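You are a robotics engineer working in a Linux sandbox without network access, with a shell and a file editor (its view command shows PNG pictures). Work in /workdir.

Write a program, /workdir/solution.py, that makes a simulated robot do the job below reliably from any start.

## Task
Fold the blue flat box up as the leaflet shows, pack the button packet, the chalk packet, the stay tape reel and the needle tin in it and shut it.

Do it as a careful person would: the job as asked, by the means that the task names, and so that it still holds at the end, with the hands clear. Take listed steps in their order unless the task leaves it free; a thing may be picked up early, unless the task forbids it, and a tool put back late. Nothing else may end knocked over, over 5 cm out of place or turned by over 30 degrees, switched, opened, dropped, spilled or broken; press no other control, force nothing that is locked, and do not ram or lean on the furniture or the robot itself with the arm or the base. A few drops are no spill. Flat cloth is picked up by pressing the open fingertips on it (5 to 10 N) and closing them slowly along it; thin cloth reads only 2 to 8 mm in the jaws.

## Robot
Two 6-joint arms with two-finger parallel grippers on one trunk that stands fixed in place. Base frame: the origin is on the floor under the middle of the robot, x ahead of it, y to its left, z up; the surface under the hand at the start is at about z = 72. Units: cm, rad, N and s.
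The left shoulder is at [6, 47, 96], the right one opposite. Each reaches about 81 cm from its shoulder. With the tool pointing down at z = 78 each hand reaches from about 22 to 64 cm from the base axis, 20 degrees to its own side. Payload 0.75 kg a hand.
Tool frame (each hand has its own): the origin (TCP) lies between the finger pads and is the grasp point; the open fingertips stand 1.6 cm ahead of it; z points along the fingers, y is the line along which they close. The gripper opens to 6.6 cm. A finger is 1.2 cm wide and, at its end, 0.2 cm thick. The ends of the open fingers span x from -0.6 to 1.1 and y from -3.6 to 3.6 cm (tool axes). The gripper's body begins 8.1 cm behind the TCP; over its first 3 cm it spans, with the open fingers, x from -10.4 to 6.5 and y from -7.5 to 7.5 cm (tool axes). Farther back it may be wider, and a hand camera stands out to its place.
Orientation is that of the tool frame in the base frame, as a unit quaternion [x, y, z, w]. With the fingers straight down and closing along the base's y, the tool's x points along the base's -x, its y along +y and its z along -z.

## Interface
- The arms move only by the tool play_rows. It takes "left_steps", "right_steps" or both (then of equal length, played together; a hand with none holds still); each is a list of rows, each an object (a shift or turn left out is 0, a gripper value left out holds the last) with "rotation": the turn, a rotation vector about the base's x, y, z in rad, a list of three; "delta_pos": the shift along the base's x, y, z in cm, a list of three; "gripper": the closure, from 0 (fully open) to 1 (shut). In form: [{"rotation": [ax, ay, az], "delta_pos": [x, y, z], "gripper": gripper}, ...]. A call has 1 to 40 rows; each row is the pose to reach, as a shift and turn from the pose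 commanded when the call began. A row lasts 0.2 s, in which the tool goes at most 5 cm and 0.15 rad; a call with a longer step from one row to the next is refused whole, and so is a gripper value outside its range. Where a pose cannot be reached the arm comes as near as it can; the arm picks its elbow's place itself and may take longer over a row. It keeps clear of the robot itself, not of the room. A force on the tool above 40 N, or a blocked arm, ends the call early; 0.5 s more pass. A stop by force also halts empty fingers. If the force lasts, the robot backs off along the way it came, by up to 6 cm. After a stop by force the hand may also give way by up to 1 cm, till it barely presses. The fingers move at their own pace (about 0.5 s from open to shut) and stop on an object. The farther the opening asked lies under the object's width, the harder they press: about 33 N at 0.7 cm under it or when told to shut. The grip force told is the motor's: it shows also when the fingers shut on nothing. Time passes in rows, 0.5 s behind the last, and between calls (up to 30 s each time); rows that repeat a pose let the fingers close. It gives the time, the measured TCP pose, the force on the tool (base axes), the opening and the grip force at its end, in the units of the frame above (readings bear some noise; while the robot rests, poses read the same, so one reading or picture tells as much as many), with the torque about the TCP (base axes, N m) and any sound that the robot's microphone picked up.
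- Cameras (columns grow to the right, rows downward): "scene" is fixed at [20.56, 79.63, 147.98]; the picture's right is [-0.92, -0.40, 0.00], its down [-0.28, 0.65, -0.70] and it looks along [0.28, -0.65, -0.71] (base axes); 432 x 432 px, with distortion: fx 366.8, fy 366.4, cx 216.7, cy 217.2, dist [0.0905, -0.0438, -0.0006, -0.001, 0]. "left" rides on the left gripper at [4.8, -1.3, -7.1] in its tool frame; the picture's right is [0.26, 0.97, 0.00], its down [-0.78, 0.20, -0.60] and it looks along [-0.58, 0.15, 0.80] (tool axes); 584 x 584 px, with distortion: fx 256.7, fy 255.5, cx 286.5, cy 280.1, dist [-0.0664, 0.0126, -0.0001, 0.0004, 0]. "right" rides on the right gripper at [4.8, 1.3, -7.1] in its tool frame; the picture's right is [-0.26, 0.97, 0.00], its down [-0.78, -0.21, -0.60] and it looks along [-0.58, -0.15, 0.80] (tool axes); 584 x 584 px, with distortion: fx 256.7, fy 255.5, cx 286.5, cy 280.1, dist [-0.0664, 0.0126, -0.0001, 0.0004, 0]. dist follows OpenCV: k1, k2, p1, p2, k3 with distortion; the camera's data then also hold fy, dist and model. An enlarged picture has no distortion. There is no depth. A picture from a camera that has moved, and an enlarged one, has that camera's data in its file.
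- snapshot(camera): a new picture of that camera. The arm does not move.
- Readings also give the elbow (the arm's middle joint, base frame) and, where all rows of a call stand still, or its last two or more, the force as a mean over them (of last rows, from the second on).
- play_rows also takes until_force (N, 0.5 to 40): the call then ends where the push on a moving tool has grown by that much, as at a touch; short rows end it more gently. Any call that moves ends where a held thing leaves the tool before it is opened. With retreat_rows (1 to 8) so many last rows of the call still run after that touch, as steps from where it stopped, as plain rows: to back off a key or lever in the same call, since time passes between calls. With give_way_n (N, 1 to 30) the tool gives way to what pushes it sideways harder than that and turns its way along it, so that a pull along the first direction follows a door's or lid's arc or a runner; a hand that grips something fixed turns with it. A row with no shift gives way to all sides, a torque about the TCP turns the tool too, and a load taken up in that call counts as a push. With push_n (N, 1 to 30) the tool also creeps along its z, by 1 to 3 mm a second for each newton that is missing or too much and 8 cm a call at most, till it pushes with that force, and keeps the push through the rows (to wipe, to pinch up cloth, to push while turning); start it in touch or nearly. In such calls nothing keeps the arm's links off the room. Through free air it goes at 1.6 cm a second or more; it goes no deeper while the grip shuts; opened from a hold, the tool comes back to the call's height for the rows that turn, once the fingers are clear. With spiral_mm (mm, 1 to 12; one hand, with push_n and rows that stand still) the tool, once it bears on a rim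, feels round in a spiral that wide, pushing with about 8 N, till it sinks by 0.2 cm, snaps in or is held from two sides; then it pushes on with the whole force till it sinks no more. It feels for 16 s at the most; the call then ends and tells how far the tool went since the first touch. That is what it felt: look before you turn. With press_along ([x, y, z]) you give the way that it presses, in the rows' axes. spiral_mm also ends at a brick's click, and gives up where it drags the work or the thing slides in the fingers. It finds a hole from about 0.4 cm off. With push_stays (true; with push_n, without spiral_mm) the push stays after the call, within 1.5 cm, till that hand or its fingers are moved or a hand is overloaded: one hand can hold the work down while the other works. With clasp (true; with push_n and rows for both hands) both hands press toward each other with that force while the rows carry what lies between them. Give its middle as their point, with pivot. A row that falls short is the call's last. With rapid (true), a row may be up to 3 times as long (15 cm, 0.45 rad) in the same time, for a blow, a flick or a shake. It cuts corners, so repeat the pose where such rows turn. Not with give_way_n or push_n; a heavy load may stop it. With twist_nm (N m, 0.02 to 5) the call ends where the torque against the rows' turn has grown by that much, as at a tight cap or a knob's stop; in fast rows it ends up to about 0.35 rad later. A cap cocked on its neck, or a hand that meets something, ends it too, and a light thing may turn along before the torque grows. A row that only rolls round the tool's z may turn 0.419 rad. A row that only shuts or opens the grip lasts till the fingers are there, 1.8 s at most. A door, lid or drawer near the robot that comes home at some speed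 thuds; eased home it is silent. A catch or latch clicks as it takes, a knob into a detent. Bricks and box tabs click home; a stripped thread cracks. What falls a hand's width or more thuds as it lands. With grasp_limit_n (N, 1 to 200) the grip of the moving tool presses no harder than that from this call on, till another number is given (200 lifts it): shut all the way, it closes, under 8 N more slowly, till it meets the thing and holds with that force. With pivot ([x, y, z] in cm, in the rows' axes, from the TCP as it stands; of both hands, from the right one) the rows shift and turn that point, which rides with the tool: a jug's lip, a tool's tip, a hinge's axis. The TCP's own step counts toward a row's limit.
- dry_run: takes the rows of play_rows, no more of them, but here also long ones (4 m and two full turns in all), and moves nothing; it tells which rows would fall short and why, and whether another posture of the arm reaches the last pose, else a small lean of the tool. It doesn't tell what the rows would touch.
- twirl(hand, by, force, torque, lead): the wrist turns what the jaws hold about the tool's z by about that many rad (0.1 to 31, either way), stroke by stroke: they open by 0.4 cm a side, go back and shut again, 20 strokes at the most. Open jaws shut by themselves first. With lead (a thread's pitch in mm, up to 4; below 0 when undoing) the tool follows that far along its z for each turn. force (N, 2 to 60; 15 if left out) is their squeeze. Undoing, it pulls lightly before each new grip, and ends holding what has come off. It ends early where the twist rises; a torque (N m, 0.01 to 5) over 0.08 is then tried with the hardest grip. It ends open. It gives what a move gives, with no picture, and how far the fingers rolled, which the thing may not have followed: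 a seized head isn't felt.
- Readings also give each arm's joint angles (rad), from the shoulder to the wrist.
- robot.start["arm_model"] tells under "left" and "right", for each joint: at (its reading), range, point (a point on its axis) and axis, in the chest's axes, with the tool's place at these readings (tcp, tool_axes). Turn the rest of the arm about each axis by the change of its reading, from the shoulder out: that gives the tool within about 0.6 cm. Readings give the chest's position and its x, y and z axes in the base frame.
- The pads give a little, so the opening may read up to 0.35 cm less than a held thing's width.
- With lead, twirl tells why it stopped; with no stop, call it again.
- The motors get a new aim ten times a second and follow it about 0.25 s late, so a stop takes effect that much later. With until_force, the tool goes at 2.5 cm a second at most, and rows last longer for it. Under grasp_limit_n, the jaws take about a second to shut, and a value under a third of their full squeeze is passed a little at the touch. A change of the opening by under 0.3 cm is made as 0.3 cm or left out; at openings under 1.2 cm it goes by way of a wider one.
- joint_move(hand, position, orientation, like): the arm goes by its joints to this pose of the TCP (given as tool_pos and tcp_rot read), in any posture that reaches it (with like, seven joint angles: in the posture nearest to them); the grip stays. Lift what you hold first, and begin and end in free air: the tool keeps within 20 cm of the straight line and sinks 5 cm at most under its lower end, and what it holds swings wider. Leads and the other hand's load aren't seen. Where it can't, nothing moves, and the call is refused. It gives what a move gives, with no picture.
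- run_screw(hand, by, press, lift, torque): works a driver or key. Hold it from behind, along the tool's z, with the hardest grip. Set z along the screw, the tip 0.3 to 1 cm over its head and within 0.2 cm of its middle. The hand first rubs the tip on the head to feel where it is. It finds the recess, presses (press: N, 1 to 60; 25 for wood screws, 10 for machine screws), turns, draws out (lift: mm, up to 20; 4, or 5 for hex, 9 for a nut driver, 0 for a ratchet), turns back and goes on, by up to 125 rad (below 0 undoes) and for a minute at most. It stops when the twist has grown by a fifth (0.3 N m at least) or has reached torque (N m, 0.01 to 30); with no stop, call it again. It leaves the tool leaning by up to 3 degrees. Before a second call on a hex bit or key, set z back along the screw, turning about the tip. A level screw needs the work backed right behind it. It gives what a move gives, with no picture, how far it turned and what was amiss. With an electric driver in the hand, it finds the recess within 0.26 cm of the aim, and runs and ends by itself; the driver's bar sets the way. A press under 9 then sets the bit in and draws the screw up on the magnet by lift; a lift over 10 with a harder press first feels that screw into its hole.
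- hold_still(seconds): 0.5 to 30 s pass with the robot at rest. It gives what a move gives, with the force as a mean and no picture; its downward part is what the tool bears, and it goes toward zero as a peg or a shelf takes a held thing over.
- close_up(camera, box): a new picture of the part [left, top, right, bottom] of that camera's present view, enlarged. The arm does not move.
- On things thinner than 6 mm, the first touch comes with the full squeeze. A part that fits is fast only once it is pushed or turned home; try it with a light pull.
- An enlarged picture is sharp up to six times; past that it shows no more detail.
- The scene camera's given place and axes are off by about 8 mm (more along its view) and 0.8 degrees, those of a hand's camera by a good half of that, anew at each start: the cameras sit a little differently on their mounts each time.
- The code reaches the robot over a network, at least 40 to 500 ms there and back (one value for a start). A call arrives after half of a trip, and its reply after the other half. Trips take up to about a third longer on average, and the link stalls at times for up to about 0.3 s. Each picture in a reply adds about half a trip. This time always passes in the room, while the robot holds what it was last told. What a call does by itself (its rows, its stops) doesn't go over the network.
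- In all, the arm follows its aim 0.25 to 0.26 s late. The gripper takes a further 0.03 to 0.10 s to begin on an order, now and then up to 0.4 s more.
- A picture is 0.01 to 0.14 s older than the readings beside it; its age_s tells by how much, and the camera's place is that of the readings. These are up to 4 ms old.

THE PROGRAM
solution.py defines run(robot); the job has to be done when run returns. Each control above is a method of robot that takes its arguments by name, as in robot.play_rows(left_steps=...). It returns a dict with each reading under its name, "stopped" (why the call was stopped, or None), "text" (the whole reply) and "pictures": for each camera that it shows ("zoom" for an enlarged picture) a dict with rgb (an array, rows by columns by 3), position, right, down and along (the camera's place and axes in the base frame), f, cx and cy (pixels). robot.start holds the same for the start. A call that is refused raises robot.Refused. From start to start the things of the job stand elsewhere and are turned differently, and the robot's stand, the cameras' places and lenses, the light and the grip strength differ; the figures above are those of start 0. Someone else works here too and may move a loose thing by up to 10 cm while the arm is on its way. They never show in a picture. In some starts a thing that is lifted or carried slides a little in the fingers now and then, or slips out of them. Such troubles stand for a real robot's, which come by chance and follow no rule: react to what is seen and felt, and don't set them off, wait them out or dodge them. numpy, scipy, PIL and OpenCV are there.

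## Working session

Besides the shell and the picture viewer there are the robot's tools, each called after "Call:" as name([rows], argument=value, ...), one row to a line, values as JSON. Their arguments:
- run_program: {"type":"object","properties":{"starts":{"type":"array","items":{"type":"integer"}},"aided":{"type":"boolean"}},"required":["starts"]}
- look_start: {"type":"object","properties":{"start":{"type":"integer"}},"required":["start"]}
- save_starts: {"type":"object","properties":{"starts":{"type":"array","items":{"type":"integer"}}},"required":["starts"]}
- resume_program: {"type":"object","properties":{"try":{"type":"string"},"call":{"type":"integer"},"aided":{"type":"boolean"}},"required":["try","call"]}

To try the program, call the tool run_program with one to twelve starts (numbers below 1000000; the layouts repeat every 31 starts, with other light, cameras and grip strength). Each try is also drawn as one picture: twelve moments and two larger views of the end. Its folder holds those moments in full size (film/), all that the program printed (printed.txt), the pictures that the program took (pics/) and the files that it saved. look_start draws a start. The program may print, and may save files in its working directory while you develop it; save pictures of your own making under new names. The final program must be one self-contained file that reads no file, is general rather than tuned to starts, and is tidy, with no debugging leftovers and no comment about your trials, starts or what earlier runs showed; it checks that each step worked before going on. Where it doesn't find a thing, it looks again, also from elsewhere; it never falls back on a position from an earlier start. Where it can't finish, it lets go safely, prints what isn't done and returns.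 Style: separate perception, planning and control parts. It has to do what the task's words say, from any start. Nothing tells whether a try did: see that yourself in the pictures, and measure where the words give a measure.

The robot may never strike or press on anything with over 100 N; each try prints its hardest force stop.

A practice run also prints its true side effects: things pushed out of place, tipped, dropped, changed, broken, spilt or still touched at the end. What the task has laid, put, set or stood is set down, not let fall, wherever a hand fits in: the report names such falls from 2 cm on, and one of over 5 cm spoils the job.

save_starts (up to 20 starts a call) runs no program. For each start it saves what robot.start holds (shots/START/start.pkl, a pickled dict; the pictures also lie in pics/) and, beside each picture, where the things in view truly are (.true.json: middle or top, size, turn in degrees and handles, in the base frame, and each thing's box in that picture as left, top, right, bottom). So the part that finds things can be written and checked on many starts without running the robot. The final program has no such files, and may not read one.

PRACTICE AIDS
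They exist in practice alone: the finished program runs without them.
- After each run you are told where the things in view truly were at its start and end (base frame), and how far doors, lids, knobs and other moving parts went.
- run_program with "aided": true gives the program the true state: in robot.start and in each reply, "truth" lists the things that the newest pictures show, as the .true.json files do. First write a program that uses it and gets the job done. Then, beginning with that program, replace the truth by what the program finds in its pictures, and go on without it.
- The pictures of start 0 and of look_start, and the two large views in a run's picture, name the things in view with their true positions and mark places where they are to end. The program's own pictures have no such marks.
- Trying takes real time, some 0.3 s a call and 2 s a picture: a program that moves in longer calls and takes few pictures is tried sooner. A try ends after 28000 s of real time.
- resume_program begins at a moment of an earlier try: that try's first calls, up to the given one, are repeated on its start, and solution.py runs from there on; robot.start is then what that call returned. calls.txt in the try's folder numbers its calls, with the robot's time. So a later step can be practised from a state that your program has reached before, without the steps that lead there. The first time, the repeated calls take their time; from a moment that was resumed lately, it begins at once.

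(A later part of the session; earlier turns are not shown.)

```bash
cd /workdir && cat src/d_vision.py src/e_tracker.py
```

```text
# ---------------------------------------------------------------- perception: pictures and edges

def disc(radius):
    return cv2.getStructuringElement(cv2.MORPH_ELLIPSE, (2 * radius + 1, 2 * radius + 1))


def sample(image, pixels, outside=0.0):
    pixels = np.float32(np.clip(pixels, -1e4, 1e4))
    return cv2.remap(image, pixels[..., 0], pixels[..., 1], cv2.INTER_LINEAR, borderValue=outside)


class Picture:
    """A camera picture with its lens, and maps of what is card and what is robot."""

    def __init__(self, camera, data, joints=None):
        self.camera, self.joints, self.rgb = camera, joints, data["rgb"]
        self.pose = Pose(data["position"], axes_from(data["along"], data["down"]))
        self.focal = np.array([data["f"], data.get("fy", data["f"])])
        self.centre = np.array([data["cx"], data["cy"]])
        self.dist = np.array(data.get("dist", np.zeros(5)), float)
        self.size = np.array(self.rgb.shape[1::-1])
        self.smooth = cv2.GaussianBlur(np.float32(self.rgb), (0, 0), 0.8)
        red, green, blue = cv2.split(self.smooth)
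        self.blue = blue - (red + green) / 2
        self.card = np.float32((blue > 1.04 * green + 1) & (blue + 6 > np.interp(blue, [170, 235], [1.4, 1.15]) * (red + 6)))
        self.edgeless = cv2.erode(np.maximum(self.card, self.smooth.max(-1) < 28), disc(3))
        self.chroma = self.smooth.max(-1) - self.smooth.min(-1)
        self.hidden = self.fingers = np.zeros_like(self.blue)
        grey = np.uint8((self.smooth.max(-1) < 115) & (self.chroma < 0.14 * self.smooth.max(-1) + 6))
        self.hide(cv2.morphologyEx(grey, cv2.MORPH_OPEN, disc(5)), 3)

    def hide(self, mask, margin):
        self.hidden = np.maximum(self.hidden, cv2.dilate(mask, disc(margin)))

    def hide_fingers(self, mount, opening, margin):
        mask = np.zeros(self.blue.shape, np.uint8)
        for side in (-1, 1):
            corners = finger_corners(opening, side)
            edges = np.linspace(corners[:-4], corners[4:], 6).reshape(-1, 3)
            edges = edges[mount.inverse()(edges)[:, 2] > 1.0]
            outline = np.vstack([self.project(edges, mount), [self.centre + [400 * side, 400]]])
            cv2.fillConvexPoly(mask, cv2.convexHull(np.int32(outline)), 1)
        self.fingers = np.float32(mask)
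        self.hide(mask, margin)

    def hide_load(self, mount):
        """Leave out where a thing between the fingertips may show."""
        mask = np.zeros(self.blue.shape, np.uint8)
        corners = [[x, y, z] for x in (-3.0, 3.5) for y in (-2.8, 2.8) for z in (-1.0, 3.5)]
        self.hide(cv2.fillConvexPoly(mask, cv2.convexHull(np.int32(self.project(corners, mount))), 1), 3)

    def project(self, points, pose):
        """Pixels of points; far outside the picture for what is not ahead of the lens."""
        local = pose.inverse()(points)
        flat = local[..., :2] / np.maximum(local[..., 2:], 1e-3)
        r2 = np.minimum((flat ** 2).sum(-1, keepdims=True), 4.0)
        return flat * (1 + self.dist[0] * r2 + self.dist[1] * r2 ** 2) * self.focal + self.centre

    def slopes(self, points, pose):
        """Pixel change per cm of the points' motion."""
        pixels = self.project(points, pose)
        return np.stack([self.project(points + 0.01 * e, pose) - pixels for e in np.eye(3)], -1) * 100

    def rays(self, pixels, pose):
        bent = (np.asarray(pixels, float) - self.centre) / self.focal
        flat = bent
        for _ in range(8):
            r2 = (flat ** 2).sum(-1, keepdims=True)
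            flat = bent / (1 + self.dist[0] * r2 + self.dist[1] * r2 ** 2)
        return np.concatenate([flat, np.ones_like(r2)], -1) @ pose.R.T

    def in_view(self, pixels, margin=0):
        return ((pixels >= margin) & (pixels < self.size - 1 - margin)).all(-1)


def design_rim(spacing=0.45):
    """Points along all panel edges: panel, place, outward direction and the panel across a crease."""
    names, rim = list(PANELS), []
    for name, panel in PANELS.items():
        joined = [other for other in names if PANELS[other].parent == name or panel.parent == other]
        holes = [anticlockwise(slot)[::-1] for slot in SLOTS] if name == "floor" else []
        for outline in [panel.outline] + holes:
            for a, b in zip(outline, np.roll(outline, -1, 0)):
                count = int(np.linalg.norm(b - a) / spacing)
                outward = unit([b[1] - a[1], a[0] - b[0]])
                for share in (np.arange(count) + 0.5) / max(count, 1):
                    point = a + share * (b - a)
                    if name == "inner wall" and outward[1] < -0.9 and TAB_SPAN[0] < abs(point[0]) < TAB_SPAN[1]:
                        continue
                    across = [other for other in joined
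                              if inside_polygon((point + 0.05 * outward)[None], PANELS[other].outline)[0] > 0]
                    rim.append((names.index(name), [*point, 0], [*outward, 0], names.index((across + [name])[0])))
    return [np.array(column) for column in zip(*rim)]


RIM_PANEL, RIM_POINT, RIM_OUTWARD, RIM_ACROSS = design_rim()
RIM_MOVED_BY = np.array([[fold in lineage(name) for fold in FOLDS] for name in PANELS])[RIM_PANEL]


def visible_rim(carton, eye):
    """The rim points at which a blue face ends as seen from the eye: indices, places, outward steps, normals."""
    placed = list(carton.placements().values())
    R, p = np.array([q.R for q in placed]), np.array([q.p for q in placed])
    facing = np.sign(((eye - p) * R[:, :, 2]).sum(1))
    normal = R[RIM_PANEL, :, 2] * facing[RIM_PANEL, None]
    points = np.einsum("nij,nj->ni", R[RIM_PANEL], RIM_POINT) + p[RIM_PANEL] + normal * CARD / 2
    outward = np.einsum("nij,nj->ni", R[RIM_PANEL], RIM_OUTWARD)
    sight = eye - points
    keep = (RIM_ACROSS == RIM_PANEL) | (facing[RIM_ACROSS] != facing[RIM_PANEL])
    keep &= (sight * normal).sum(1) > 0.12 * np.linalg.norm(sight, axis=1)
    for index, (panel, pose) in enumerate(zip(PANELS.values(), placed)):
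        start, way = pose.inverse()(points), sight @ pose.R
        share = (facing[index] * CARD / 2 - start[:, 2]) / np.where(np.abs(way[:, 2]) < 1e-6, 1e-6, way[:, 2])
        hit = start[:, :2] + share[:, None] * way[:, :2]
        blocks = (share * np.linalg.norm(sight, axis=1) > 0.25) & (share < 1) & (RIM_PANEL != index)
        keep &= ~(blocks & (inside_polygon(hit, panel.outline) > -0.15))
    chosen = np.flatnonzero(keep)
    return chosen, points[chosen], outward[chosen], normal[chosen]


def find_edges(picture, pixels, normals, reach):
    """How far along each normal the blue really ends (nan where no clear edge lies within reach)."""
    steps = np.arange(-reach - 3.0, reach + 3.5)
    line = pixels[:, None] + steps[None, :, None] * normals[:, None]
    blue, card, hidden = sample(picture.blue, line), sample(picture.card, line), sample(picture.hidden, line, 1.0)
    drop = blue[:, 1:-3] - blue[:, 3:-1]
    level = np.maximum(np.maximum(blue[:, :-4], blue[:, 1:-3]), 12.0)
    clear = (drop > 0.25 * level) & (np.maximum(card[:, :-4], card[:, 1:-3]) > 0.5)
    clear &= np.maximum(hidden[:, :-4], hidden[:, 4:]) < 0.1
    peak = clear[:, 1:-1] & (drop[:, 1:-1] >= drop[:, :-2]) & (drop[:, 1:-1] > drop[:, 2:])
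    places = steps[3:-3]
    best = np.where(peak, np.abs(places), np.inf).argmin(1)
    rows = np.arange(len(pixels))
    before, top, after = drop[rows, best], drop[rows, best + 1], drop[rows, best + 2]
    fine = 0.5 * (before - after) / np.minimum(before - 2 * top + after, -1e-3)
    return np.where(peak[rows, best], places[best] + fine, np.nan)


def edge_evidence(picture, camera, carton, reach):
    """Rim points in open view: indices, places, pixel change per cm of their motion, pixel misses."""
    chosen, points, outward, faces = visible_rim(carton, camera.p)
    pixels = picture.project(points, camera)
    seen = picture.in_view(pixels, 4) & (sample(picture.hidden, pixels[None], 1.0)[0] < 0.1)
    chosen, points, outward, faces, pixels = (a[seen] for a in (chosen, points, outward, faces, pixels))
    if len(chosen) == 0:
        return chosen, points, points, np.zeros(0)
    slopes = picture.slopes(points, camera)
    along = np.einsum("nij,nj->ni", slopes, np.cross(faces, outward))
    normals = along[:, ::-1] * [1, -1] / (np.linalg.norm(along, axis=1, keepdims=True) + 1e-9)
    normals *= np.sign((np.einsum("nij,nj->ni", slopes, outward) * normals).sum(1))[:, None]
    return chosen, points, np.einsum("ni,nij->nj", normals, slopes), find_edges(picture, pixels, normals, reach)


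def find_fingertips(pictures, mount):
    """Tool points and pixels of the open fingers' foremost corners, from pictures with changing backdrops."""
    chroma = np.median([picture.chroma for picture in pictures], 0)
    found = []
    for side in (-1, 1):
        corners = finger_corners(FULL_OPENING, side)
        apex, low, back = pictures[0].project(corners[[0, 1, 7]], mount)
        ahead = unit(unit(apex - low) + unit(apex - back))
        left, top = np.int32(apex) - 45
        window = chroma[top:top + 90, left:left + 90]
        grey = np.uint8(window < np.percentile(window, [5, 75]).mean())
        _, labels, stats, _ = cv2.connectedComponentsWithStats(grey)
        pixels = np.argwhere(labels == 1 + stats[1:, cv2.CC_STAT_AREA].argmax())[:, ::-1] + [left, top]
        foremost = pixels[np.argsort(pixels @ ahead)[-3:]].mean(0) + 1.2 * ahead
        if np.linalg.norm(foremost - apex) < 38:
            found.append((corners[0], foremost))
    return found


# ---------------------------------------------------------------- perception: calibration and tracking

BLOCK = {"left": slice(0, 12), "right": slice(12, 24), "scene": slice(24, 30)}
PLACE, ANGLES, UNKNOWNS = slice(30, 36), slice(36, 36 + len(FOLDS)), 36 + len(FOLDS)
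HAND_SPREAD = [*np.radians([0.6, 0.6, 0.8, 2.0, 2.0, 3.0]), 0.45, 0.45, 0.45, *np.radians([0.4] * 3)]
SCENE_SPREAD = [1.0, 1.0, 1.0, *np.radians([0.8] * 3)]
SHAKE_SPREAD = np.array([0.05, 0.05, 0.05, *np.radians([0.1] * 3)])


class Tracker:
    """One joint estimate of the arms' joint offsets, the cameras' mounts and the carton's state."""

    def __init__(self, linkages, mounts):
        self.linkages, self.mounts = linkages, mounts
        self.errors = np.zeros(30)
        self.carton = Carton.on_table(0, 0, 0)
        self.cov = np.diag(np.square([*HAND_SPREAD, *HAND_SPREAD, *SCENE_SPREAD, 3, 3, 0.1, 1e-3, 1e-3, 0.1,
                                      *[2e-3] * len(FOLDS)]))

    def adopt(self, other):
        self.errors, self.carton, self.cov = other.errors, other.carton, other.cov

    def offsets(self, hand):
        return self.errors[BLOCK[hand]][:6]

    def mount(self, hand):
        error = self.errors[BLOCK[hand]]
        return Pose(self.mounts[hand].p + error[6:9], turn(error[9:]) @ self.mounts[hand].R)

    def camera(self, picture):
        """Where the picture was really taken, and how that pose moves with the calibration."""
        error = self.errors[BLOCK[picture.camera]]
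        if picture.camera == "scene":
            return Pose(picture.pose.p + error[:3], turn(error[3:]) @ picture.pose.R), np.eye(6)
        linkage = self.linkages[picture.camera]
        tool, points, axes = linkage.chain(picture.joints + error[:6])
        told = linkage.tool(picture.joints).inverse() @ picture.pose
        pose = tool @ Pose(told.p + error[6:9], turn(error[9:]) @ told.R)
        by_joints = np.vstack([np.cross(axes, pose.p - points).T, axes.T])
        return pose, np.hstack([by_joints, np.kron(np.eye(2), tool.R)])

    def expecting(self, carton, shift, yaw, folds):
        """A copy that takes the carton to be like this, give or take cm, degrees and degrees for the named folds."""
        spread = np.zeros(UNKNOWNS)
        spread[PLACE] = shift, shift, 0, 0, 0, np.radians(yaw)
        spread[ANGLES] = np.radians([folds.get(name, 0.0) for name in FOLDS])
        other = copy.copy(self)
        other.carton, other.cov = carton, self.cov + np.diag(spread ** 2)
        if is_rolled(carton):
            fixed = [ANGLES.start + FOLDS.index(name) for name in LOCKED]
            other.carton = carton.changed(LOCKED)
            other.cov[fixed] = other.cov[:, fixed] = 0.0
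            other.cov[fixed, fixed] = np.radians(0.3) ** 2
        return other

    def doubt(self, name):
        return np.degrees(np.sqrt(np.diag(self.cov)[ANGLES][FOLDS.index(name)]))

    def apply(self, errors, carton, change):
        self.errors = errors + change[:30]
        pose = Pose(carton.pose.p + change[PLACE][:3], turn(change[PLACE][3:]) @ carton.pose.R)
        angles = {name: carton.angles[name] + step for name, step in zip(FOLDS, np.degrees(change[ANGLES]))}
        self.carton = Carton(pose, angles)

    def edge_rows(self, picture, shake, reach):
        """Linear equations from one picture: by the unknowns, by its own shake, and the misses."""
        camera, by_errors = self.camera(picture)
        camera = Pose(camera.p + shake[:3], turn(shake[3:]) @ camera.R)
        chosen, points, slopes, misses = edge_evidence(picture, camera, self.carton, reach)
        found = np.isfinite(misses)
        chosen, points, slopes, misses = chosen[found], points[found], slopes[found], misses[found]
        by_camera = -np.hstack([slopes, np.cross(points - camera.p, slopes)])
        rows = np.zeros((len(misses), UNKNOWNS))
        rows[:, BLOCK[picture.camera]] = by_camera @ by_errors
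        rows[:, PLACE] = np.hstack([slopes, np.cross(points - self.carton.pose.p, slopes)])
        placed = self.carton.placements()
        hinges = np.array([placed[name](PANELS[name].hinge) for name in FOLDS])
        axes = np.array([placed[name].R @ PANELS[name].axis for name in FOLDS])
        swing = np.cross(axes, points[:, None] - hinges)
        rows[:, ANGLES] = np.einsum("nfi,ni->nf", swing, slopes) * RIM_MOVED_BY[chosen]
        return rows, by_camera, misses

    def fit(self, pictures, reaches, guess=None):
        """Correct everything by the carton's edges, seeking them within ever fewer pixels."""
        errors, carton, prior = self.errors, self.carton, np.linalg.inv(self.cov)
        state = np.zeros(UNKNOWNS + 6 * len(pictures))
        if guess is not None:
            state[PLACE] = np.r_[guess.pose.p - carton.pose.p, rotvec_of(guess.pose.R @ carton.pose.R.T)]
            state[ANGLES] = np.radians([guess.angles[name] - carton.angles[name] for name in FOLDS])
        stiffness = np.diag(np.r_[np.zeros(UNKNOWNS), np.tile(SHAKE_SPREAD ** -2, len(pictures))])
        stiffness[:UNKNOWNS, :UNKNOWNS] = prior
        for reach in reaches:
            self.apply(errors, carton, state)
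            blocks, misses = [], []
            for index, picture in enumerate(pictures):
                own = slice(UNKNOWNS + 6 * index, UNKNOWNS + 6 * index + 6)
                rows, by_camera, miss = self.edge_rows(picture, state[own], reach)
                blocks.append(np.pad(rows, ((0, 0), (0, 6 * len(pictures)))))
                blocks[-1][:, own] = by_camera
                misses.append(miss)
            rows, misses, step = np.vstack(blocks), np.concatenate(misses), np.zeros(len(state))
            for _ in range(4):
                weights = 1 / (1 + ((misses - rows @ step) / (0.3 * reach)) ** 2) / (1.0 + 0.4 * reach) ** 2
                information = stiffness + rows.T @ (rows * weights[:, None])
                step = np.linalg.solve(information, rows.T @ (weights * misses) - stiffness @ state)
            state = state + step
        self.apply(errors, carton, state)
        self.cov = np.linalg.inv(information)[:UNKNOWNS, :UNKNOWNS]

    def fit_fingertips(self, hand, pictures):
        """Correct a hand camera's mount by where it shows the fingertips."""
        for point, pixel in find_fingertips(pictures, self.mount(hand)):
            mount = self.mount(hand)
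            slopes = pictures[0].slopes(point[None], mount)[0]
            rows = np.zeros((2, UNKNOWNS))
            rows[:, BLOCK[hand]][:, 6:] = -np.hstack([slopes, np.cross(point - mount.p, slopes)])
            gain = self.cov @ rows.T @ np.linalg.inv(rows @ self.cov @ rows.T + 1.2 ** 2 * np.eye(2))
            self.apply(self.errors, self.carton, gain @ (pixel - pictures[0].project(point, mount)))
            self.cov = self.cov - gain @ rows @ self.cov

    def agreement(self, pictures, carton=None, fold=None, lenient=False):
        """How many rim points (of those that a fold moves) lie on an edge, and how many should show.

        A lenient count does not miss them where blue lies on blue or in deep shade.
        """
        hits = total = 0
        for picture in pictures:
            camera = self.camera(picture)[0]
            chosen, points, _, misses = edge_evidence(picture, camera, carton or self.carton, 3)
            found = np.abs(misses) < 2.5
            counted = RIM_MOVED_BY[chosen, FOLDS.index(fold)] if fold else np.ones(len(chosen), bool)
            if lenient and len(chosen):
                counted &= found | (sample(picture.edgeless, picture.project(points, camera)[None])[0] < 0.5)
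            hits, total = hits + (found & counted).sum(), total + counted.sum()
        return hits, total
```

```bash
cd /workdir && cat src/h_reach.py src/i_sites.py
```

```text
# ---------------------------------------------------------------- planning: what an arm can do, and where

PLATFORM_FRONT, PLATFORM_HEIGHT = 17.5, 12.0
TIGHTEST_ELBOW = 2.87
HAND_POINTS = np.array([[x, y, z] for x in (-3, 3) for y in (-7.5, 7.5) for z in (-8.1, -11)]
                       + [[-10.4, y, z] for y in (-2.3, 2.3) for z in (-8.1, -12)] + [[6.5, 0, -7]]
                       + [[x, y, -20] for x in (-4, 4) for y in (-4, 4)])


def stacked(poses):
    return np.array([pose.p for pose in poses]), np.array([pose.R for pose in poses])


def tool_at(tip, z, y):
    """The tool pose with the middle between the fingertips at this point."""
    R = axes_from(z, y)
    return Pose(tip - R @ [TIP_X, 0, TIP_Z], R)


def map_values(grid, points):
    cells = np.int32((points[..., :2] - GRID_ORIGIN) / CELL + 0.5)
    return grid[np.clip(cells[..., 1], 0, len(grid) - 1), np.clip(cells[..., 0], 0, grid.shape[1] - 1)]


class Room:
    """What the hands and the carton have to keep clear of."""

    UNKNOWN_HEIGHT = 10.0

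    def __init__(self):
        self.edge, self.far = PLATFORM_FRONT, 62.0
        self.free = np.zeros(GRID_X.shape, np.uint8)
        self.space = np.zeros(GRID_X.shape, np.float32)
        self.heights = np.zeros(GRID_X.shape, np.float32)

    def learn(self, bare, carton):
        """Take in the bare table: its near edge, the leaflet's foot, and where things may stand."""
        under = cv2.dilate(covered_cells(carton.corners().values()), disc(3))
        labels = cv2.connectedComponents(bare | under | self.free)[1]
        self.free = np.uint8(labels == np.median(labels[under > 0]))
        rows = (bare & self.free)[np.abs(GRID_Y[:, 0] - 20) < 35] > 0
        self.edge = float(np.percentile(GRID_X[0, rows[rows.any(1)].argmax(1)], 20))
        self.free[GRID_X < self.edge + 2] = 1
        blocked = (self.free == 0) & (GRID_X > 55) & (np.abs(GRID_Y - 25) < 15)
        self.far = float(GRID_X[blocked].min(initial=75.0))
        self.space = cv2.distanceTransform(self.free, cv2.DIST_L2, 5) * CELL
        self.heights = np.float32(self.space < 1.0) * self.UNKNOWN_HEIGHT

    def lower(self, outline, height):
        """Note that nothing within this outline stands higher."""
        cells = covered_cells([outline]) > 0
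        self.heights[cells] = np.minimum(self.heights[cells], height)

    def clearance(self, p, R):
        """For tool poses, the least room left round the hand's body, in cm."""
        points = p[..., None, :] + np.einsum("...ij,nj->...ni", R, HAND_POINTS)
        x, y, z = np.moveaxis(points - TABLE_Z * EZ, -1, 0)
        gaps = [z + 1.5 - map_values(self.heights, points), np.maximum(x - PLATFORM_FRONT, z - PLATFORM_HEIGHT),
                np.maximum(self.far - x + 0.25 * z, -15 - y)]
        return np.min(gaps, (0, -1))

    def berth(self, points):
        """For sets of the carton's points, the least room left round them, in cm."""
        return np.minimum(map_values(self.space, points), points[..., 0] - PLATFORM_FRONT).min(-1)


def path_merit(linkage, room, p, R):
    """For paths (second last axis of p): the joints along the better wrist posture, and an ease from 1 down.

    Below 0 the path is out of reach, runs into a joint's limit or the room, or spins the wrist too fast.
    """
    first = linkage.solve(p[..., 0, :], R[..., 0, :, :])[0]
    clear = room.clearance(p, R).min(-1) / 3.0
    options = []
    for start in (first, linkage.flipped(first)):
        q, spare = linkage.track(p, R, start)
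        jerk = np.abs(np.diff(q, axis=-2, prepend=q[..., :1, :])).max((-1, -2))
        terms = [clear, (spare.min(-1) - 1.0) / 7.0, (linkage.slack(q).min(-1) - 0.08) / 0.4, (0.75 - jerk) / 0.5,
                 (TIGHTEST_ELBOW - q[..., 2].max(-1)) / 0.25]
        options.append((q, np.minimum(np.min(terms, 0), 1.0) - 0.03 * np.abs(q[..., 3]).mean(-1)))
    (q0, ease0), (q1, ease1) = options
    return np.where((ease0 >= ease1)[..., None, None], q0, q1), np.maximum(ease0, ease1)


def view_poses(mount, target, distance, slopes):
    """Tool poses from which the hand camera has the target just above the fingertips."""
    sight_in_tool = unit(mount.R @ [0, -0.22, 1])
    poses = []
    for slope in slopes:
        for bearing in np.arange(0, 360, 45 if slope < 80 else 120):
            sight = -np.array([cosd(slope) * cosd(bearing), cosd(slope) * sind(bearing), sind(slope)])
            for roll in np.arange(0, 360, 45):
                R = axes_from(sight, [cosd(roll), sind(roll), 0]) @ axes_from(sight_in_tool, EY).T
                if R[2, 2] < -0.55:
                    poses.append(Pose(target - distance * sight - R @ mount.p, R))
    return poses


def reachable_views(linkage, room, poses, floor):
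    """Those of the poses that are easy to reach and keep the fingers above this height, with their joints."""
    p, R = stacked(poses)
    q, ease = path_merit(linkage, room, p[:, None], R[:, None])
    good = np.flatnonzero((ease > 0.3) & (p[:, 2] > floor) & (np.abs(q[:, 0, 3]) < 1.9))
    return [poses[i] for i in good], q[good, 0]


def calibration_postures(linkage, room, mount, target, start, count):
    """Postures that show the target and differ from each other as much as may be, in a handy order."""
    _, options = reachable_views(linkage, room, view_poses(mount, target, 28, (50, 70)), TABLE_Z + 12)
    options = options[np.abs(options[:, 5]) < 2.4]
    chosen, weights = [start], np.array([2, 2, 2, 1, 2, 0.7])
    for _ in range(min(count, len(options))):
        gaps = np.min([np.linalg.norm((options - q) * weights, axis=1) for q in chosen], 0)
        chosen.append(options[gaps.argmax()])
    return sorted(chosen[1:], key=lambda q: q[3] + 0.3 * q[5])


def telling_view(tracker, room, hand, template, start, folds, taken):
    """The posture from which the hand camera tells most about these folds and the carton's place."""
    carton, mount = tracker.carton, tracker.mount(hand)
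    corners = carton.corners()
    target = np.mean([corners[name].mean(0) for name in ["floor", *folds]], 0)
    poses, options = reachable_views(tracker.linkages[hand], room, view_poses(mount, target, 27, (52, 68)),
                                     ceiling(carton))
    if not poses:
        return None
    nearby = np.argsort(np.abs(options - start).sum(1))[:32]
    placed, merits = carton.placements(), []
    for index in nearby:
        camera = poses[index] @ mount
        chosen, points, _, _ = visible_rim(carton, camera.p)
        pixels = template.project(points, camera)
        seen = template.in_view(pixels, 10) & (sample(template.fingers, pixels[None], 1.0)[0] < 0.1)
        merit = np.log(seen.sum() + 5.0) - 0.12 * np.abs(options[index] - start).sum()
        for name in folds:
            swing = np.cross(placed[name].R @ PANELS[name].axis, points - placed[name](PANELS[name].hinge))
            motion = np.linalg.norm(template.project(points + 0.02 * swing, camera) - pixels, axis=1)
            merit += 0.5 * np.log((motion ** 2)[seen & RIM_MOVED_BY[chosen, FOLDS.index(name)]].sum() + 1) / len(folds)
        merits.append(merit - sum(3 * np.exp(-np.linalg.norm(camera.p - eye) / 12) for eye in taken))
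    return options[nearby[np.argmax(merits)]]


# ---------------------------------------------------------------- planning: ways to move, and sites for the carton

HAND_BOXES = np.array([[(-3.0, -7.5, -11.0), (3.0, 7.5, -8.1)], [(-10.4, -2.3, -12.0), (0.0, 2.3, -8.1)],
                       [(3.5, -3.0, -9.0), (6.5, 3.0, -6.0)], [(-4.0, -4.0, -22.0), (4.0, 4.0, -11.0)]])


def rim_points(carton, every=3):
    placed = list(carton.placements().values())
    R, p = np.array([pose.R for pose in placed]), np.array([pose.p for pose in placed])
    return np.einsum("nij,nj->ni", R[RIM_PANEL[::every]], RIM_POINT[::every]) + p[RIM_PANEL[::every]]


def hand_gap(pose, points):
    """How near the hand's body comes to any of the points."""
    local = pose.inverse()(points)[:, None]
    return np.maximum(HAND_BOXES[:, 0] - local, local - HAND_BOXES[:, 1]).max(-1).min()


def ceiling(carton):
    """The height at which the fingers pass over the carton and the small things on the table."""
    return max(TABLE_Z + 9, rim_points(carton)[:, 2].max() + 4.5)


class Way:
    """One way to make a move: the tool's poses, led in from above, and the carton's state at each."""

    def __init__(self, poses, states, lead=5.0, cost=0.0, clears=None, **details):
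        self.poses, self.states, self.cost = poses, states, cost
        self.hover = poses[0].shifted(-lead * poses[0].R[:, 2])
        self.top = self.hover.shifted(EZ * max(0.0, (clears or ceiling(states[0])) - self.hover.p[2]))
        self.__dict__.update(details)

    def fits(self):
        """Whether the hand's body keeps off the carton."""
        pairs = list(zip([self.hover] + self.poses, self.states[:1] + self.states))
        return min(hand_gap(pose, rim_points(state)) for pose, state in pairs[::2] + pairs[-1:]) > 0.2

    def outline(self):
        states = self.states[::max(1, len(self.states) // 5)] + self.states[-1:]
        points = np.vstack([rim_points(state, 5) for state in states])
        return points[np.unique(np.round(points[:, :2] / 2), axis=0, return_index=True)[1]]

    def merit(self, linkage, room, shifts=np.zeros((1, 3)), turns=np.eye(3)[None]):
        """The joints along the way and its ease, for the carton as it lies or moved by each turn and shift."""
        p, R = stacked(densified([self.top, self.top, self.hover, *self.poses], 2.0))
        return path_merit(linkage, room, np.einsum("gij,nj->gni", turns, p) + shifts[:, None], turns[:, None] @ R)


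def easiest(ways, linkage, room, start):
    """Index, first posture and ease of the best of the ways, for an arm in the start posture."""
    rated = [(index, *way.merit(linkage, room)) for index, way in enumerate(ways) if way.fits()]
    if not rated:
        return None, None, -1.0
    index, q, ease = max(rated, key=lambda r: (
        min(r[2][0], 0.6) - ways[r[0]].cost * (r[2][0] > 0.1) - 0.02 * np.abs(r[1][0, 0] - start).sum()))
    return index, q[0, 0], float(ease[0])


def slide(carton, shift, yaw, shares):
    """Turns and shifts (shares along the last axis) that slide the carton by so much, spinning about its middle."""
    middle = rim_points(carton).mean(0)
    turns = spin(2, np.radians(np.multiply.outer(yaw, shares)))
    return turns, middle + np.asarray(shift)[..., None, :] * shares[:, None] - turns @ middle


class Sites:
    """Places on the table that the carton could be slid to, and how well each suits some moves."""

    def __init__(self, carton, room, yaws=np.arange(-240, 241, 8)):
        self.carton, self.room = carton, room
        grid = np.array([(x, y, 0, yaw) for x in range(26, 57, 2) for y in range(0, 52, 2) for yaw in yaws], float)
        self.travels, self.yaws = (grid[:, :3] - rim_points(carton).mean(0)) * [1, 1, 0], grid[:, 3]
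        self.turns, self.shifts = (a[:, 0] for a in slide(carton, self.travels, self.yaws, np.ones(1)))
        self.keep(self.moved(carton.pose.p[None])[:, 0, 0] > room.edge + 4)
        self.keep(room.berth(self.moved(rim_points(carton, 5))) > 1.0)

    def moved(self, points):
        return np.einsum("gij,nj->gni", self.turns, points) + self.shifts[:, None]

    def keep(self, chosen):
        self.travels, self.yaws, self.turns, self.shifts = (
            a[chosen] for a in (self.travels, self.yaws, self.turns, self.shifts))

    def ease(self, ways, linkage, wanted):
        """At each of the wanted sites, the ease of the best of the ways."""
        best = np.where(wanted, 0.0, 1.0)
        for way in filter(Way.fits, ways):
            roomy = np.minimum(self.room.berth(self.moved(way.outline())) / 4,
                               (self.moved(stacked(way.poses)[0])[..., 0].min(1) - self.room.edge - 3) / 4)
            open_ = np.flatnonzero((roomy > best) & (best < 0.6))
            if len(open_):
                ease = way.merit(linkage, self.room, self.shifts[open_], self.turns[open_])[1] - way.cost
                best[open_] = np.maximum(best[open_], np.minimum(ease, roomy[open_]))
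        return best * wanted

    def access(self, tools, linkage):
        """For each site, the ease of sliding the carton there with the hand in the best of these poses."""
        turns, shifts = slide(self.carton, self.travels, self.yaws, np.linspace(0, 1, 16))
        points = rim_points(self.carton, 7)
        berths = self.room.berth(np.einsum("gsij,nj->gsni", turns, points) + shifts[:, :, None])
        eases = [path_merit(linkage, self.room, turns @ tool.p + shifts, turns @ tool.R)[1] for tool in tools]
        return np.where(berths.min(1) >= np.minimum(0.5, berths[:, 0] - 0.3), np.max(eases, 0), -1.0)

    def distances(self, travel=(0, 0, 0), yaw=0.0):
        return np.linalg.norm(self.travels - travel, axis=1) + 0.25 * np.abs(self.yaws - yaw)

    def pose(self, index):
        return Pose(self.shifts[index], self.turns[index]) @ self.carton.pose
```

```bash
cd /workdir && cat src/j_moves.py
```

```text
# ---------------------------------------------------------------- planning: the folding moves

FLIPS = (1, -1)
LOWEST_PINCH, RAISED = 43.0, 33.0
SPRUNG = {"front wall": 52.0, "wall top": 58.0, "inner wall": 35.0, "left side": 85.0, "right side": 85.0}


def rest_after(peak, held=False):
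    """The angle to which a crease springs back; it keeps more of a fold that is held for a while."""
    return max(0.0, (0.66 if held else 0.57) * (peak - 13))


def between(a, b, share):
    return Carton(a.pose.toward(b.pose, share),
                  {name: a.angles[name] + share * (b.angles[name] - a.angles[name]) for name in FOLDS})


def morph(*cartons, step=6.0):
    """States that lead through the given ones, at most so many degrees apart."""
    states = [cartons[0]]
    for a, b in zip(cartons, cartons[1:]):
        change = max([abs(a.angles[name] - b.angles[name]) for name in FOLDS] + [6 * pose_gap(a.pose, b.pose)])
        states += [between(a, b, share) for share in np.linspace(0, 1, int(change / step) + 2)[1:]]
    return states


class Hold:
    """A pinch on a panel: the point of its rim, the way in from there, how deep, and any extra thickness."""

    def __init__(self, panel, rim, inward, depth, thickness=0.0):
        self.panel, self.depth, self.thickness = panel, depth, thickness
        self.rim, self.inward = np.array([*rim, thickness / 2]), unit([*inward, 0.0])

    def pose(self, carton, flip):
        return carton.placements()[self.panel] @ tool_at(self.rim + self.depth * self.inward, self.inward, flip * EZ)

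    def point(self, carton):
        return carton.placements()[self.panel](self.rim)


def end_hold(name, depth):
    panel = PANELS[name]
    return Hold(name, (panel.hinge + panel.length * panel.out)[:2], -panel.out[:2], depth)


def ear_hold(name):
    panel = PANELS[name]
    side = np.sign(panel.hinge[0])
    return Hold(name, (side * 13.7, panel.hinge[1] + 3.4 * panel.out[1]), (-side, 0), 2.0)


def wall_hold(depth):
    return Hold("front wall", (0, -12.1), (0, 1), depth, thickness=0.7)


class Leg:
    """A stretch of a pinched move: its states, the force to bear down with, and a press and a pause at its end."""

    def __init__(self, states, bear=None, lift=None, stage=5, press=None, pause=0.0):
        self.states, self.bear, self.lift, self.stage, self.press, self.pause = states, bear, lift, stage, press, pause


def pinch_way(carton, hold, flip, legs, beyond=(), **details):
    """Pinch the panel and lead it along the legs; one that lies lower than they begin is scooped up first."""
    states = [state for leg in legs for state in leg.states]
    first = hold.pose(states[0], flip)
    slant = np.linalg.norm(rotvec_of(first.R @ hold.pose(carton, flip).R.T))
    scoop = hold.depth * np.tan(slant) if slant > 0.1 else 0.0
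    opening = 2.0 + hold.thickness + scoop
    aside = flip * first.R[:, 1] * (opening / 2 - 0.65 if scoop else 0.0)
    entry = first.shifted(hold.point(carton) - hold.point(states[0]) + aside)
    poses = [entry] + [hold.pose(state, flip) for state in states] + [pose for pose, _ in beyond]
    return Way(poses, [carton] + states + [state for _, state in beyond], hold.depth + 3, hold=hold, flip=flip,
               legs=legs, opening=opening, scoops=scoop > 0, **details)


def pry_pose(crease, inset, lean, opening, flip, lift=0.0):
    """One fingertip stands on the parent panel by the crease, the other by the rim of the panel to be raised."""
    across, up = np.array([cosd(lean), 0, sind(lean)]), np.array([-sind(lean), 0, cosd(lean)])
    return crease @ tool_at(np.array([-inset, 0, CARD / 2 + lift]) + across * opening / 2, -up, flip * across)


def pry_course(length, inset, angle, leans):
    """The panel's angle and the fingers' opening at each lean, if its rim does not slip on the finger."""
    angles = np.arange(angle, 140.0, 0.5)
    span = np.array([inset + length * cosd(angles), length * sind(angles) - CARD / 2])
    seat = span[:, 0] @ [-sind(leans[0]), cosd(leans[0])]
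    openings = np.sqrt(np.maximum((span ** 2).sum(0) - seat ** 2, 0.01))
    needed = np.maximum.accumulate(np.degrees(np.arctan2(span[1], span[0]) - np.arctan2(seat, openings)))
    return np.interp(leans, needed, angles), np.interp(leans, needed, openings)


def pry_ways(carton, name):
    """Clamp the panel's rim against a finger that holds its parent down, and lean the hand over that finger."""
    crease, angle, length = carton.crease(name), carton.angles[name], PANELS[name].length
    inset = 0.8 if angle < 8 else min(2.0, 5.9 - length * cosd(angle))
    ways = []
    for last, cost in ((45, 0.0), (34, 0.3)):
        leans = np.linspace(-np.degrees(CARD / (inset + length)) if angle < 8 else -0.7, last, 7)
        angles, openings = pry_course(length, inset, angle, leans)
        ways += [Way([pry_pose(crease, inset, *key, flip) for key in zip(leans, openings)],
                     [carton.changed({name: reached}) for reached in angles], cost=cost, name=name, crease=crease,
                     inset=inset, flip=flip, leans=leans, openings=openings) for flip in FLIPS]
    return ways


def entries(name, angle):
    """Angles at which a pinch may take a panel that lies at this one, each with its deepest hold and its cost."""
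    length = PANELS[name].length
    options = [(max(angle, LOWEST_PINCH), 0.0)] + [(angle + slant, slant ** 2 / 4000) for slant in (22, 38)
                                                   if angle + slant < 92]
    return [(end_hold(name, min(length - 1.4, (length * sind(angle) - 0.75) / sind(entry))), entry, cost)
            for entry, cost in options]


def bend_ways(carton, name, peak, pause=0.0):
    """Pinch a panel at its far rim and fold it to the peak, the table taking the load."""
    top = carton.changed({name: peak})
    rest = carton.changed({name: max(carton.angles[name], rest_after(peak, pause > 0), LOWEST_PINCH)})
    return [pinch_way(carton, hold, flip, [Leg(morph(carton.changed({name: entry}), top), bear=6, pause=pause),
                                           Leg(morph(top, rest), bear=5, stage=20)], cost=cost)
            for hold, entry, cost in entries(name, carton.angles[name]) for flip in FLIPS]


def ear_ways(carton, name, peak=156.0):
    """Twist an ear in; its side is leant out meanwhile, so that the carton digs in rather than turns along."""
    side, angle = PANELS[name].parent, carton.angles[name]
    leant = carton.changed({side: 66.0, name: angle + 15})
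    top = leant.changed({name: peak})
    legs = [Leg(morph(carton, leant, top), bear=6, pause=15.0),
            Leg(morph(top, carton.changed({name: rest_after(peak - 10, True)})), bear=4, stage=20)]
    return [pinch_way(carton, ear_hold(name), flip, legs) for flip in FLIPS]


def pitched(carton, wall, angle):
    """The tray tipped over a wall's crease, with that wall flat on the table."""
    crease = carton.crease(wall)
    return carton.changed({wall: angle}, Pose.about(crease.p, crease.R[:, 1] * np.radians(angle)) @ carton.pose)


def propped(carton, pitch, slope):
    """The tray tipped forward and raised, standing on the far end of its sloping front flaps."""
    crease = carton.crease("front wall")
    length = sum(PANELS[name].length for name in lineage("inner wall"))
    hinge = crease([length * (1 - cosd(slope)), 0, length * sind(slope)])
    tipped = Pose(hinge - crease.p) @ Pose.about(crease.p, crease.R[:, 1] * np.radians(pitch))
    return carton.changed({"front wall": pitch - slope}, tipped @ carton.pose)


def front_wall_ways(carton, peak=88.0):
    """Hold a side, stand the tray on the end of its front flaps and press it down, which folds the front wall up."""
    angle = carton.angles["front wall"]
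    rise = [propped(carton, *key) for key in np.linspace((0, -angle), (45 + angle, 45), 9)]
    keys = np.vstack([np.linspace((45 + angle, 45), (peak - 6, 32), 8), np.linspace((peak - 6, 32), (peak, 0), 7)[1:]])
    rest = rest_after(peak + 4, True)
    back = [pitched(carton, "front wall", pitch) for pitch in np.linspace(peak, rest, 5)]
    legs = [Leg(rise, stage=8), Leg([propped(carton, *key) for key in keys], stage=3, press=18, pause=10.0),
            Leg(back + [state.changed({"front wall": rest}) for state in (
                pitched(carton, "front wall", pitch) for pitch in np.linspace(rest, 0, 8)[1:])], lift=0.3, stage=20)]
    ways = []
    for name, side in (("left side", -1), ("right side", 1)):
        for slant in (35, 45):
            inward, depth = np.array([-side * cosd(slant), -sind(slant)]), 2.0 / cosd(slant)
            hold = Hold(name, np.array([side * 11.85, -5.9]) - depth * inward, inward, depth)
            ways += [pinch_way(carton, hold, flip, legs) for flip in FLIPS]
    return ways


def wall_top_fold_ways(carton):
    """Pinch the inner wall and the wall top as one, and fold them over against the sloping front wall."""
    wall = max(carton.angles["front wall"], 45.0)
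    top = carton.changed({"front wall": 62.0, "wall top": 90.0, "inner wall": 0.0})
    rest = top.changed({"front wall": wall, "wall top": rest_after(85, True)})
    legs = [Leg(morph(carton, top), bear=9, lift=0.0, stage=4, pause=8.0), Leg(morph(top, rest), stage=20)]
    return [pinch_way(carton, end_hold("inner wall", 5.0), flip, legs) for flip in FLIPS]


def back_wall_ways(carton, peak=88.0):
    """Hold the double wall and tip the tray up over the back wall, which stays on the table."""
    rest = rest_after(peak)
    rise = [pitched(carton, "back wall", pitch).changed({"back wall": max(pitch, carton.angles["back wall"])})
            for pitch in np.linspace(0, peak, 17)]
    back = [pitched(carton, "back wall", pitch).changed({"back wall": max(pitch, rest)})
            for pitch in np.linspace(peak, 0, 14)]
    legs = [Leg(rise[:4], stage=3), Leg(rise[3:], bear=12, stage=2, pause=15.0), Leg(back, lift=0.3, stage=20)]
    return [pinch_way(carton, wall_hold(3.2), flip, legs) for flip in FLIPS]


def fork_pose(crease, flip, finger, point, elevation, opening):
    """The outer (1) or inner (-1) fingertip is at the point (outward, up) of a section across the crease."""
    across = np.array([sind(elevation), 0, cosd(elevation)])
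    middle = np.array([point[0], 0, point[1]]) - finger * across * opening / 2
    return crease @ tool_at(middle, [cosd(elevation), 0, -sind(elevation)], -flip * across)


def rolled_front(carton, total):
    """The upright front wall with its inner wall turned so far from lying flat."""
    top = np.interp(total, [90, 160, 200, 240, 270], [0, 55, 72, 85, 90])
    return carton.changed({"front wall": 90.0, "wall top": top, "inner wall": total - 90 - top})


def on_inner_wall(total, out):
    """The point (outward, up) on the rolled inner wall's upper face, so far from its crease."""
    carton = rolled_front(Carton(Pose()), total)
    point = carton.placements()["inner wall"](PANELS["inner wall"].hinge + [0, -out, -CARD / 2])
    return carton.crease("front wall").inverse()(point)[[0, 2]]


# The pinch is eased into a push: finger at work, turn of the inner wall, place on it, tool's elevation, opening.
ROLL_KEYS = [(1, 163, 2.9, 17, 0.3), (1, 181, 2.9, 20, 1.6), (1, 185, 2.9, 45, 2.2), (1, 187, 2.9, 70, 2.3),
             (1, 190, 2.9, 97, 2.3), (1, 190, 2.9, 97, 0.0), (-1, 190, 3.1, 72, 0.0), (-1, 190, 3.1, 72, 2.6),
             (-1, 192, 3.1, 76, 5.4), (-1, 213, 3.1, 85, 4.4), (-1, 232, 3.5, 90, 3.4), (-1, 245, 4.2, 90, 2.7)]


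def roll_ways(carton):
    """Pinch the inner wall, lead it over the ears, then push it down with one finger while the other backs the wall."""
    crease, over = carton.crease("front wall"), rolled_front(carton, ROLL_KEYS[0][1])
    legs = [Leg(morph(carton, over), lift=0.0, stage=5, press=11)]
    ways = []
    for flip in FLIPS:
        keys = [(finger, on_inner_wall(total, out), elevation, opening)
                for finger, total, out, elevation, opening in ROLL_KEYS]
        beyond = [(fork_pose(crease, flip, *key), rolled_front(carton, row[1])) for key, row in zip(keys, ROLL_KEYS)]
        ways.append(pinch_way(carton, end_hold("inner wall", 1.6), flip, legs, beyond, keys=keys, crease=crease))
    return ways


def squeeze_ways(carton):
    """Straddle the double wall low down."""
    crease = carton.crease("front wall")
    return [Way([fork_pose(crease, flip, 1, (CARD / 2, 0.8), 90, 1.0)], [carton], 6.5, flip=flip, crease=crease)
            for flip in FLIPS]


def wall_top_ways(carton):
    """Stand both fingertips on the top of the double wall."""
    crease = carton.crease("front wall")
    return [Way([crease @ tool_at(np.array([-0.55, 0, 5.5]), -EZ, flip * EY)], [carton], 4.0) for flip in FLIPS]


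def slid(carton, goal, about_yaw):
    """The carton's poses on the way to the goal, turning by about so much."""
    middle = rim_points(carton).mean(0)
    travel = (goal @ carton.pose.inverse())(middle) - middle
    yaw = about_yaw + wrap_deg(goal.yaw - carton.pose.yaw - about_yaw)
    shares = np.linspace(0, 1, int(max(abs(yaw) / 6, np.linalg.norm(travel) / 1.5)) + 2)
    return [Pose(shift, R) @ carton.pose for R, shift in zip(*slide(carton, travel, yaw, shares))]


def carry_ways(carton, goal, yaw):
    """Slide the carton to the goal, holding it by the double wall or a raised side."""
    grips = [entry for name in SIDES if carton.angles[name] > RAISED for entry in entries(name, carton.angles[name])]
    if is_rolled(carton):
        grips = [(wall_hold(2.5), carton.angles["front wall"], -0.2)] + grips
    poses, ways = slid(carton, goal, yaw), []
    for hold, entry, cost in grips:
        low, upright = {hold.panel: entry}, {hold.panel: entry if entry > 72 else 85.0}
        legs = [Leg(morph(carton.changed(low), carton.changed(upright)), stage=20),
                Leg([carton.changed(upright, pose) for pose in poses], lift=0.3, stage=40),
                Leg(morph(carton.changed(upright, goal), carton.changed(low, goal)), lift=0.15, stage=20)]
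        ways += [pinch_way(carton, hold, flip, legs, cost=cost, carrying=hold.pose(legs[1].states[0], flip))
                 for flip in FLIPS]
    return ways


def drag_ways(carton, goal, yaw):
    """Slide the blank to the goal, without turning it, by pressing on its floor."""
    poses = slid(carton, goal, yaw)
    tools = [tool_at(EZ * CARD / 2, -EZ, across) for across in (EX, -EX, EY, -EY)]
    return [Way([pose @ tool for pose in poses], [carton.changed(pose=pose) for pose in poses],
                carrying=carton.pose @ tool) for tool in tools]


# ---------------------------------------------------------------- planning: the leaflet's steps

class Move:
    """One handling of the carton: the skill that does it, how to plan it, and the folds that it should leave."""

    def __init__(self, skill, name, plan, outcome, goal=None):
        self.skill, self.name, self.plan, self.outcome, self.goal = skill, name, plan, outcome, goal
        self.key = (skill, name)


def flap_moves(carton, tries, name, wanted, peak):
    """What a flap needs next; each try that falls short makes a little less do."""
    angle = carton.angles[name]
    if angle < RAISED:
        return [Move("pry", name, lambda c: pry_ways(c, name), {name: 20 if angle < 8 else 42})]
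    if angle < wanted - 3 * tries["pinch", name]:
        return [Move("pinch", name, lambda c: bend_ways(c, name, peak, 30.0), {name: rest_after(peak, True)})]
    return []


def due_moves(carton, tries, locked):
    """The moves, in any order, that the first unfinished step of the folding calls for."""
    angles = carton.angles
    if not is_rolled(carton):
        sides = [move for name in SIDES for move in flap_moves(carton, tries, name, 82, 141)]
        ears = [Move("pinch", name, lambda c, name=name: ear_ways(c, name), {name: 88}) for name in EARS
                if angles[name] < (86 if "back" in name else 78) - 3 * tries["pinch", name]]
        slope = sum(angles[name] for name in lineage("inner wall"))
        if slope < 30 and sides + ears:
            return sides or ears
        if slope < 36:
            return [Move("pinch", "front wall", front_wall_ways, {"front wall": 46})]
        if slope < angles["front wall"] + 22:
            return [Move("pinch", "wall top", wall_top_fold_ways, {"wall top": 45})]
        return [Move("roll", "inner wall", roll_ways, LOCKED)]
    if not locked and tries["press", "wall top"] > tries["squeeze", "inner wall"]:
        return [Move("squeeze", "inner wall", squeeze_ways, LOCKED)]
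    if not locked:
        return [Move("press", "wall top", wall_top_ways, LOCKED)]
    flaps = [move for name in WINGS for move in flap_moves(carton, tries, name, 84, 141)]
    flaps += flap_moves(carton, tries, "lid flap", 55, 110)
    if flaps and angles["back wall"] < 20:
        return flaps
    if angles["back wall"] < 28:
        return [Move("pinch", "back wall", back_wall_ways, {"back wall": 40})]
    return []


def foreseen(carton, tries, locked, first, count):
    """The first move and those likely to follow it, each with the carton as it will find it."""
    sequence, tries, move = [], tries.copy(), first
    while move and len(sequence) < count:
        sequence.append((move, carton))
        carton, locked = carton.changed(move.outcome), locked or move.skill == "press"
        tries[move.key] += 1
        due = due_moves(carton, tries, locked)
        move = min(due, key=lambda other: other.name != move.name, default=None)
    return sequence


def site_scores(sites, linkage, sequences):
    """Scores each site by how many moves of some sequence, from the first on, it suits."""
    scores = np.zeros(len(sites.yaws))
    for sequence in sequences:
        ease, score = np.ones(len(scores)), np.zeros(len(scores))
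        for index, (move, carton) in enumerate(sequence):
            ease = np.minimum(ease, sites.ease(move.plan(carton), linkage, ease > 0.1))
            score += np.clip(ease / 0.5, 0, 1) * (1.0 if index else 3.0)
        scores = np.maximum(scores, score)
    return scores


def relocation(carton, room, linkage, start, rate):
    """The move that takes the carton to the site that is rated best, or on the way there; None if there is none."""
    for skill, plan, sites in (("pinch", carry_ways, Sites(carton, room)), ("drag", drag_ways, Sites(carton, room, [0]))):
        tools = [way.carrying for way in plan(carton, carton.pose, 0) if easiest([way], linkage, room, start)[2] > 0]
        scores = rate(sites) if tools and len(sites.yaws) else np.zeros(1)
        if scores.max() < 0.5:
            continue
        best = np.argmax(scores - 0.005 * sites.distances())
        nearness = -0.01 * sites.distances(sites.travels[best], sites.yaws[best])
        merits = np.where(scores > 0.5, scores - 0.005 * sites.distances(), nearness)
        access = sites.access(tools, linkage)
        merits = np.where(access > 0.1, merits + np.minimum(access, 0.4), -np.inf)
        for index in np.argsort(-merits)[:8]:
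            goal, yaw = sites.pose(index), sites.yaws[index]
            if access[index] > 0.1 and easiest(plan(carton, goal, yaw), linkage, room, start)[2] > 0.05:
                return Move(skill, "floor", lambda c: plan(c, goal, yaw), {}, goal)
    return None


def next_move(carton, tries, locked, room, linkage, start):
    """The due move that is easiest where the carton lies, else a relocation; None when all folding is done."""
    due = due_moves(carton, tries, locked)
    if not due:
        return None
    eases = [easiest(move.plan(carton), linkage, room, start)[2] for move in due]
    move = next((move for move, ease in zip(due, eases) if ease > 0.2), None)
    if move is None:
        sequences = [foreseen(carton, tries, locked, first, 7) for first in due[:2]]
        move = relocation(carton, room, linkage, start, lambda sites: site_scores(sites, linkage, sequences))
    if move is None and max(eases) < 0:
        raise Trouble(f"there is no room to work on the {due[0].name}")
    return move or due[np.argmax(eases)]
```

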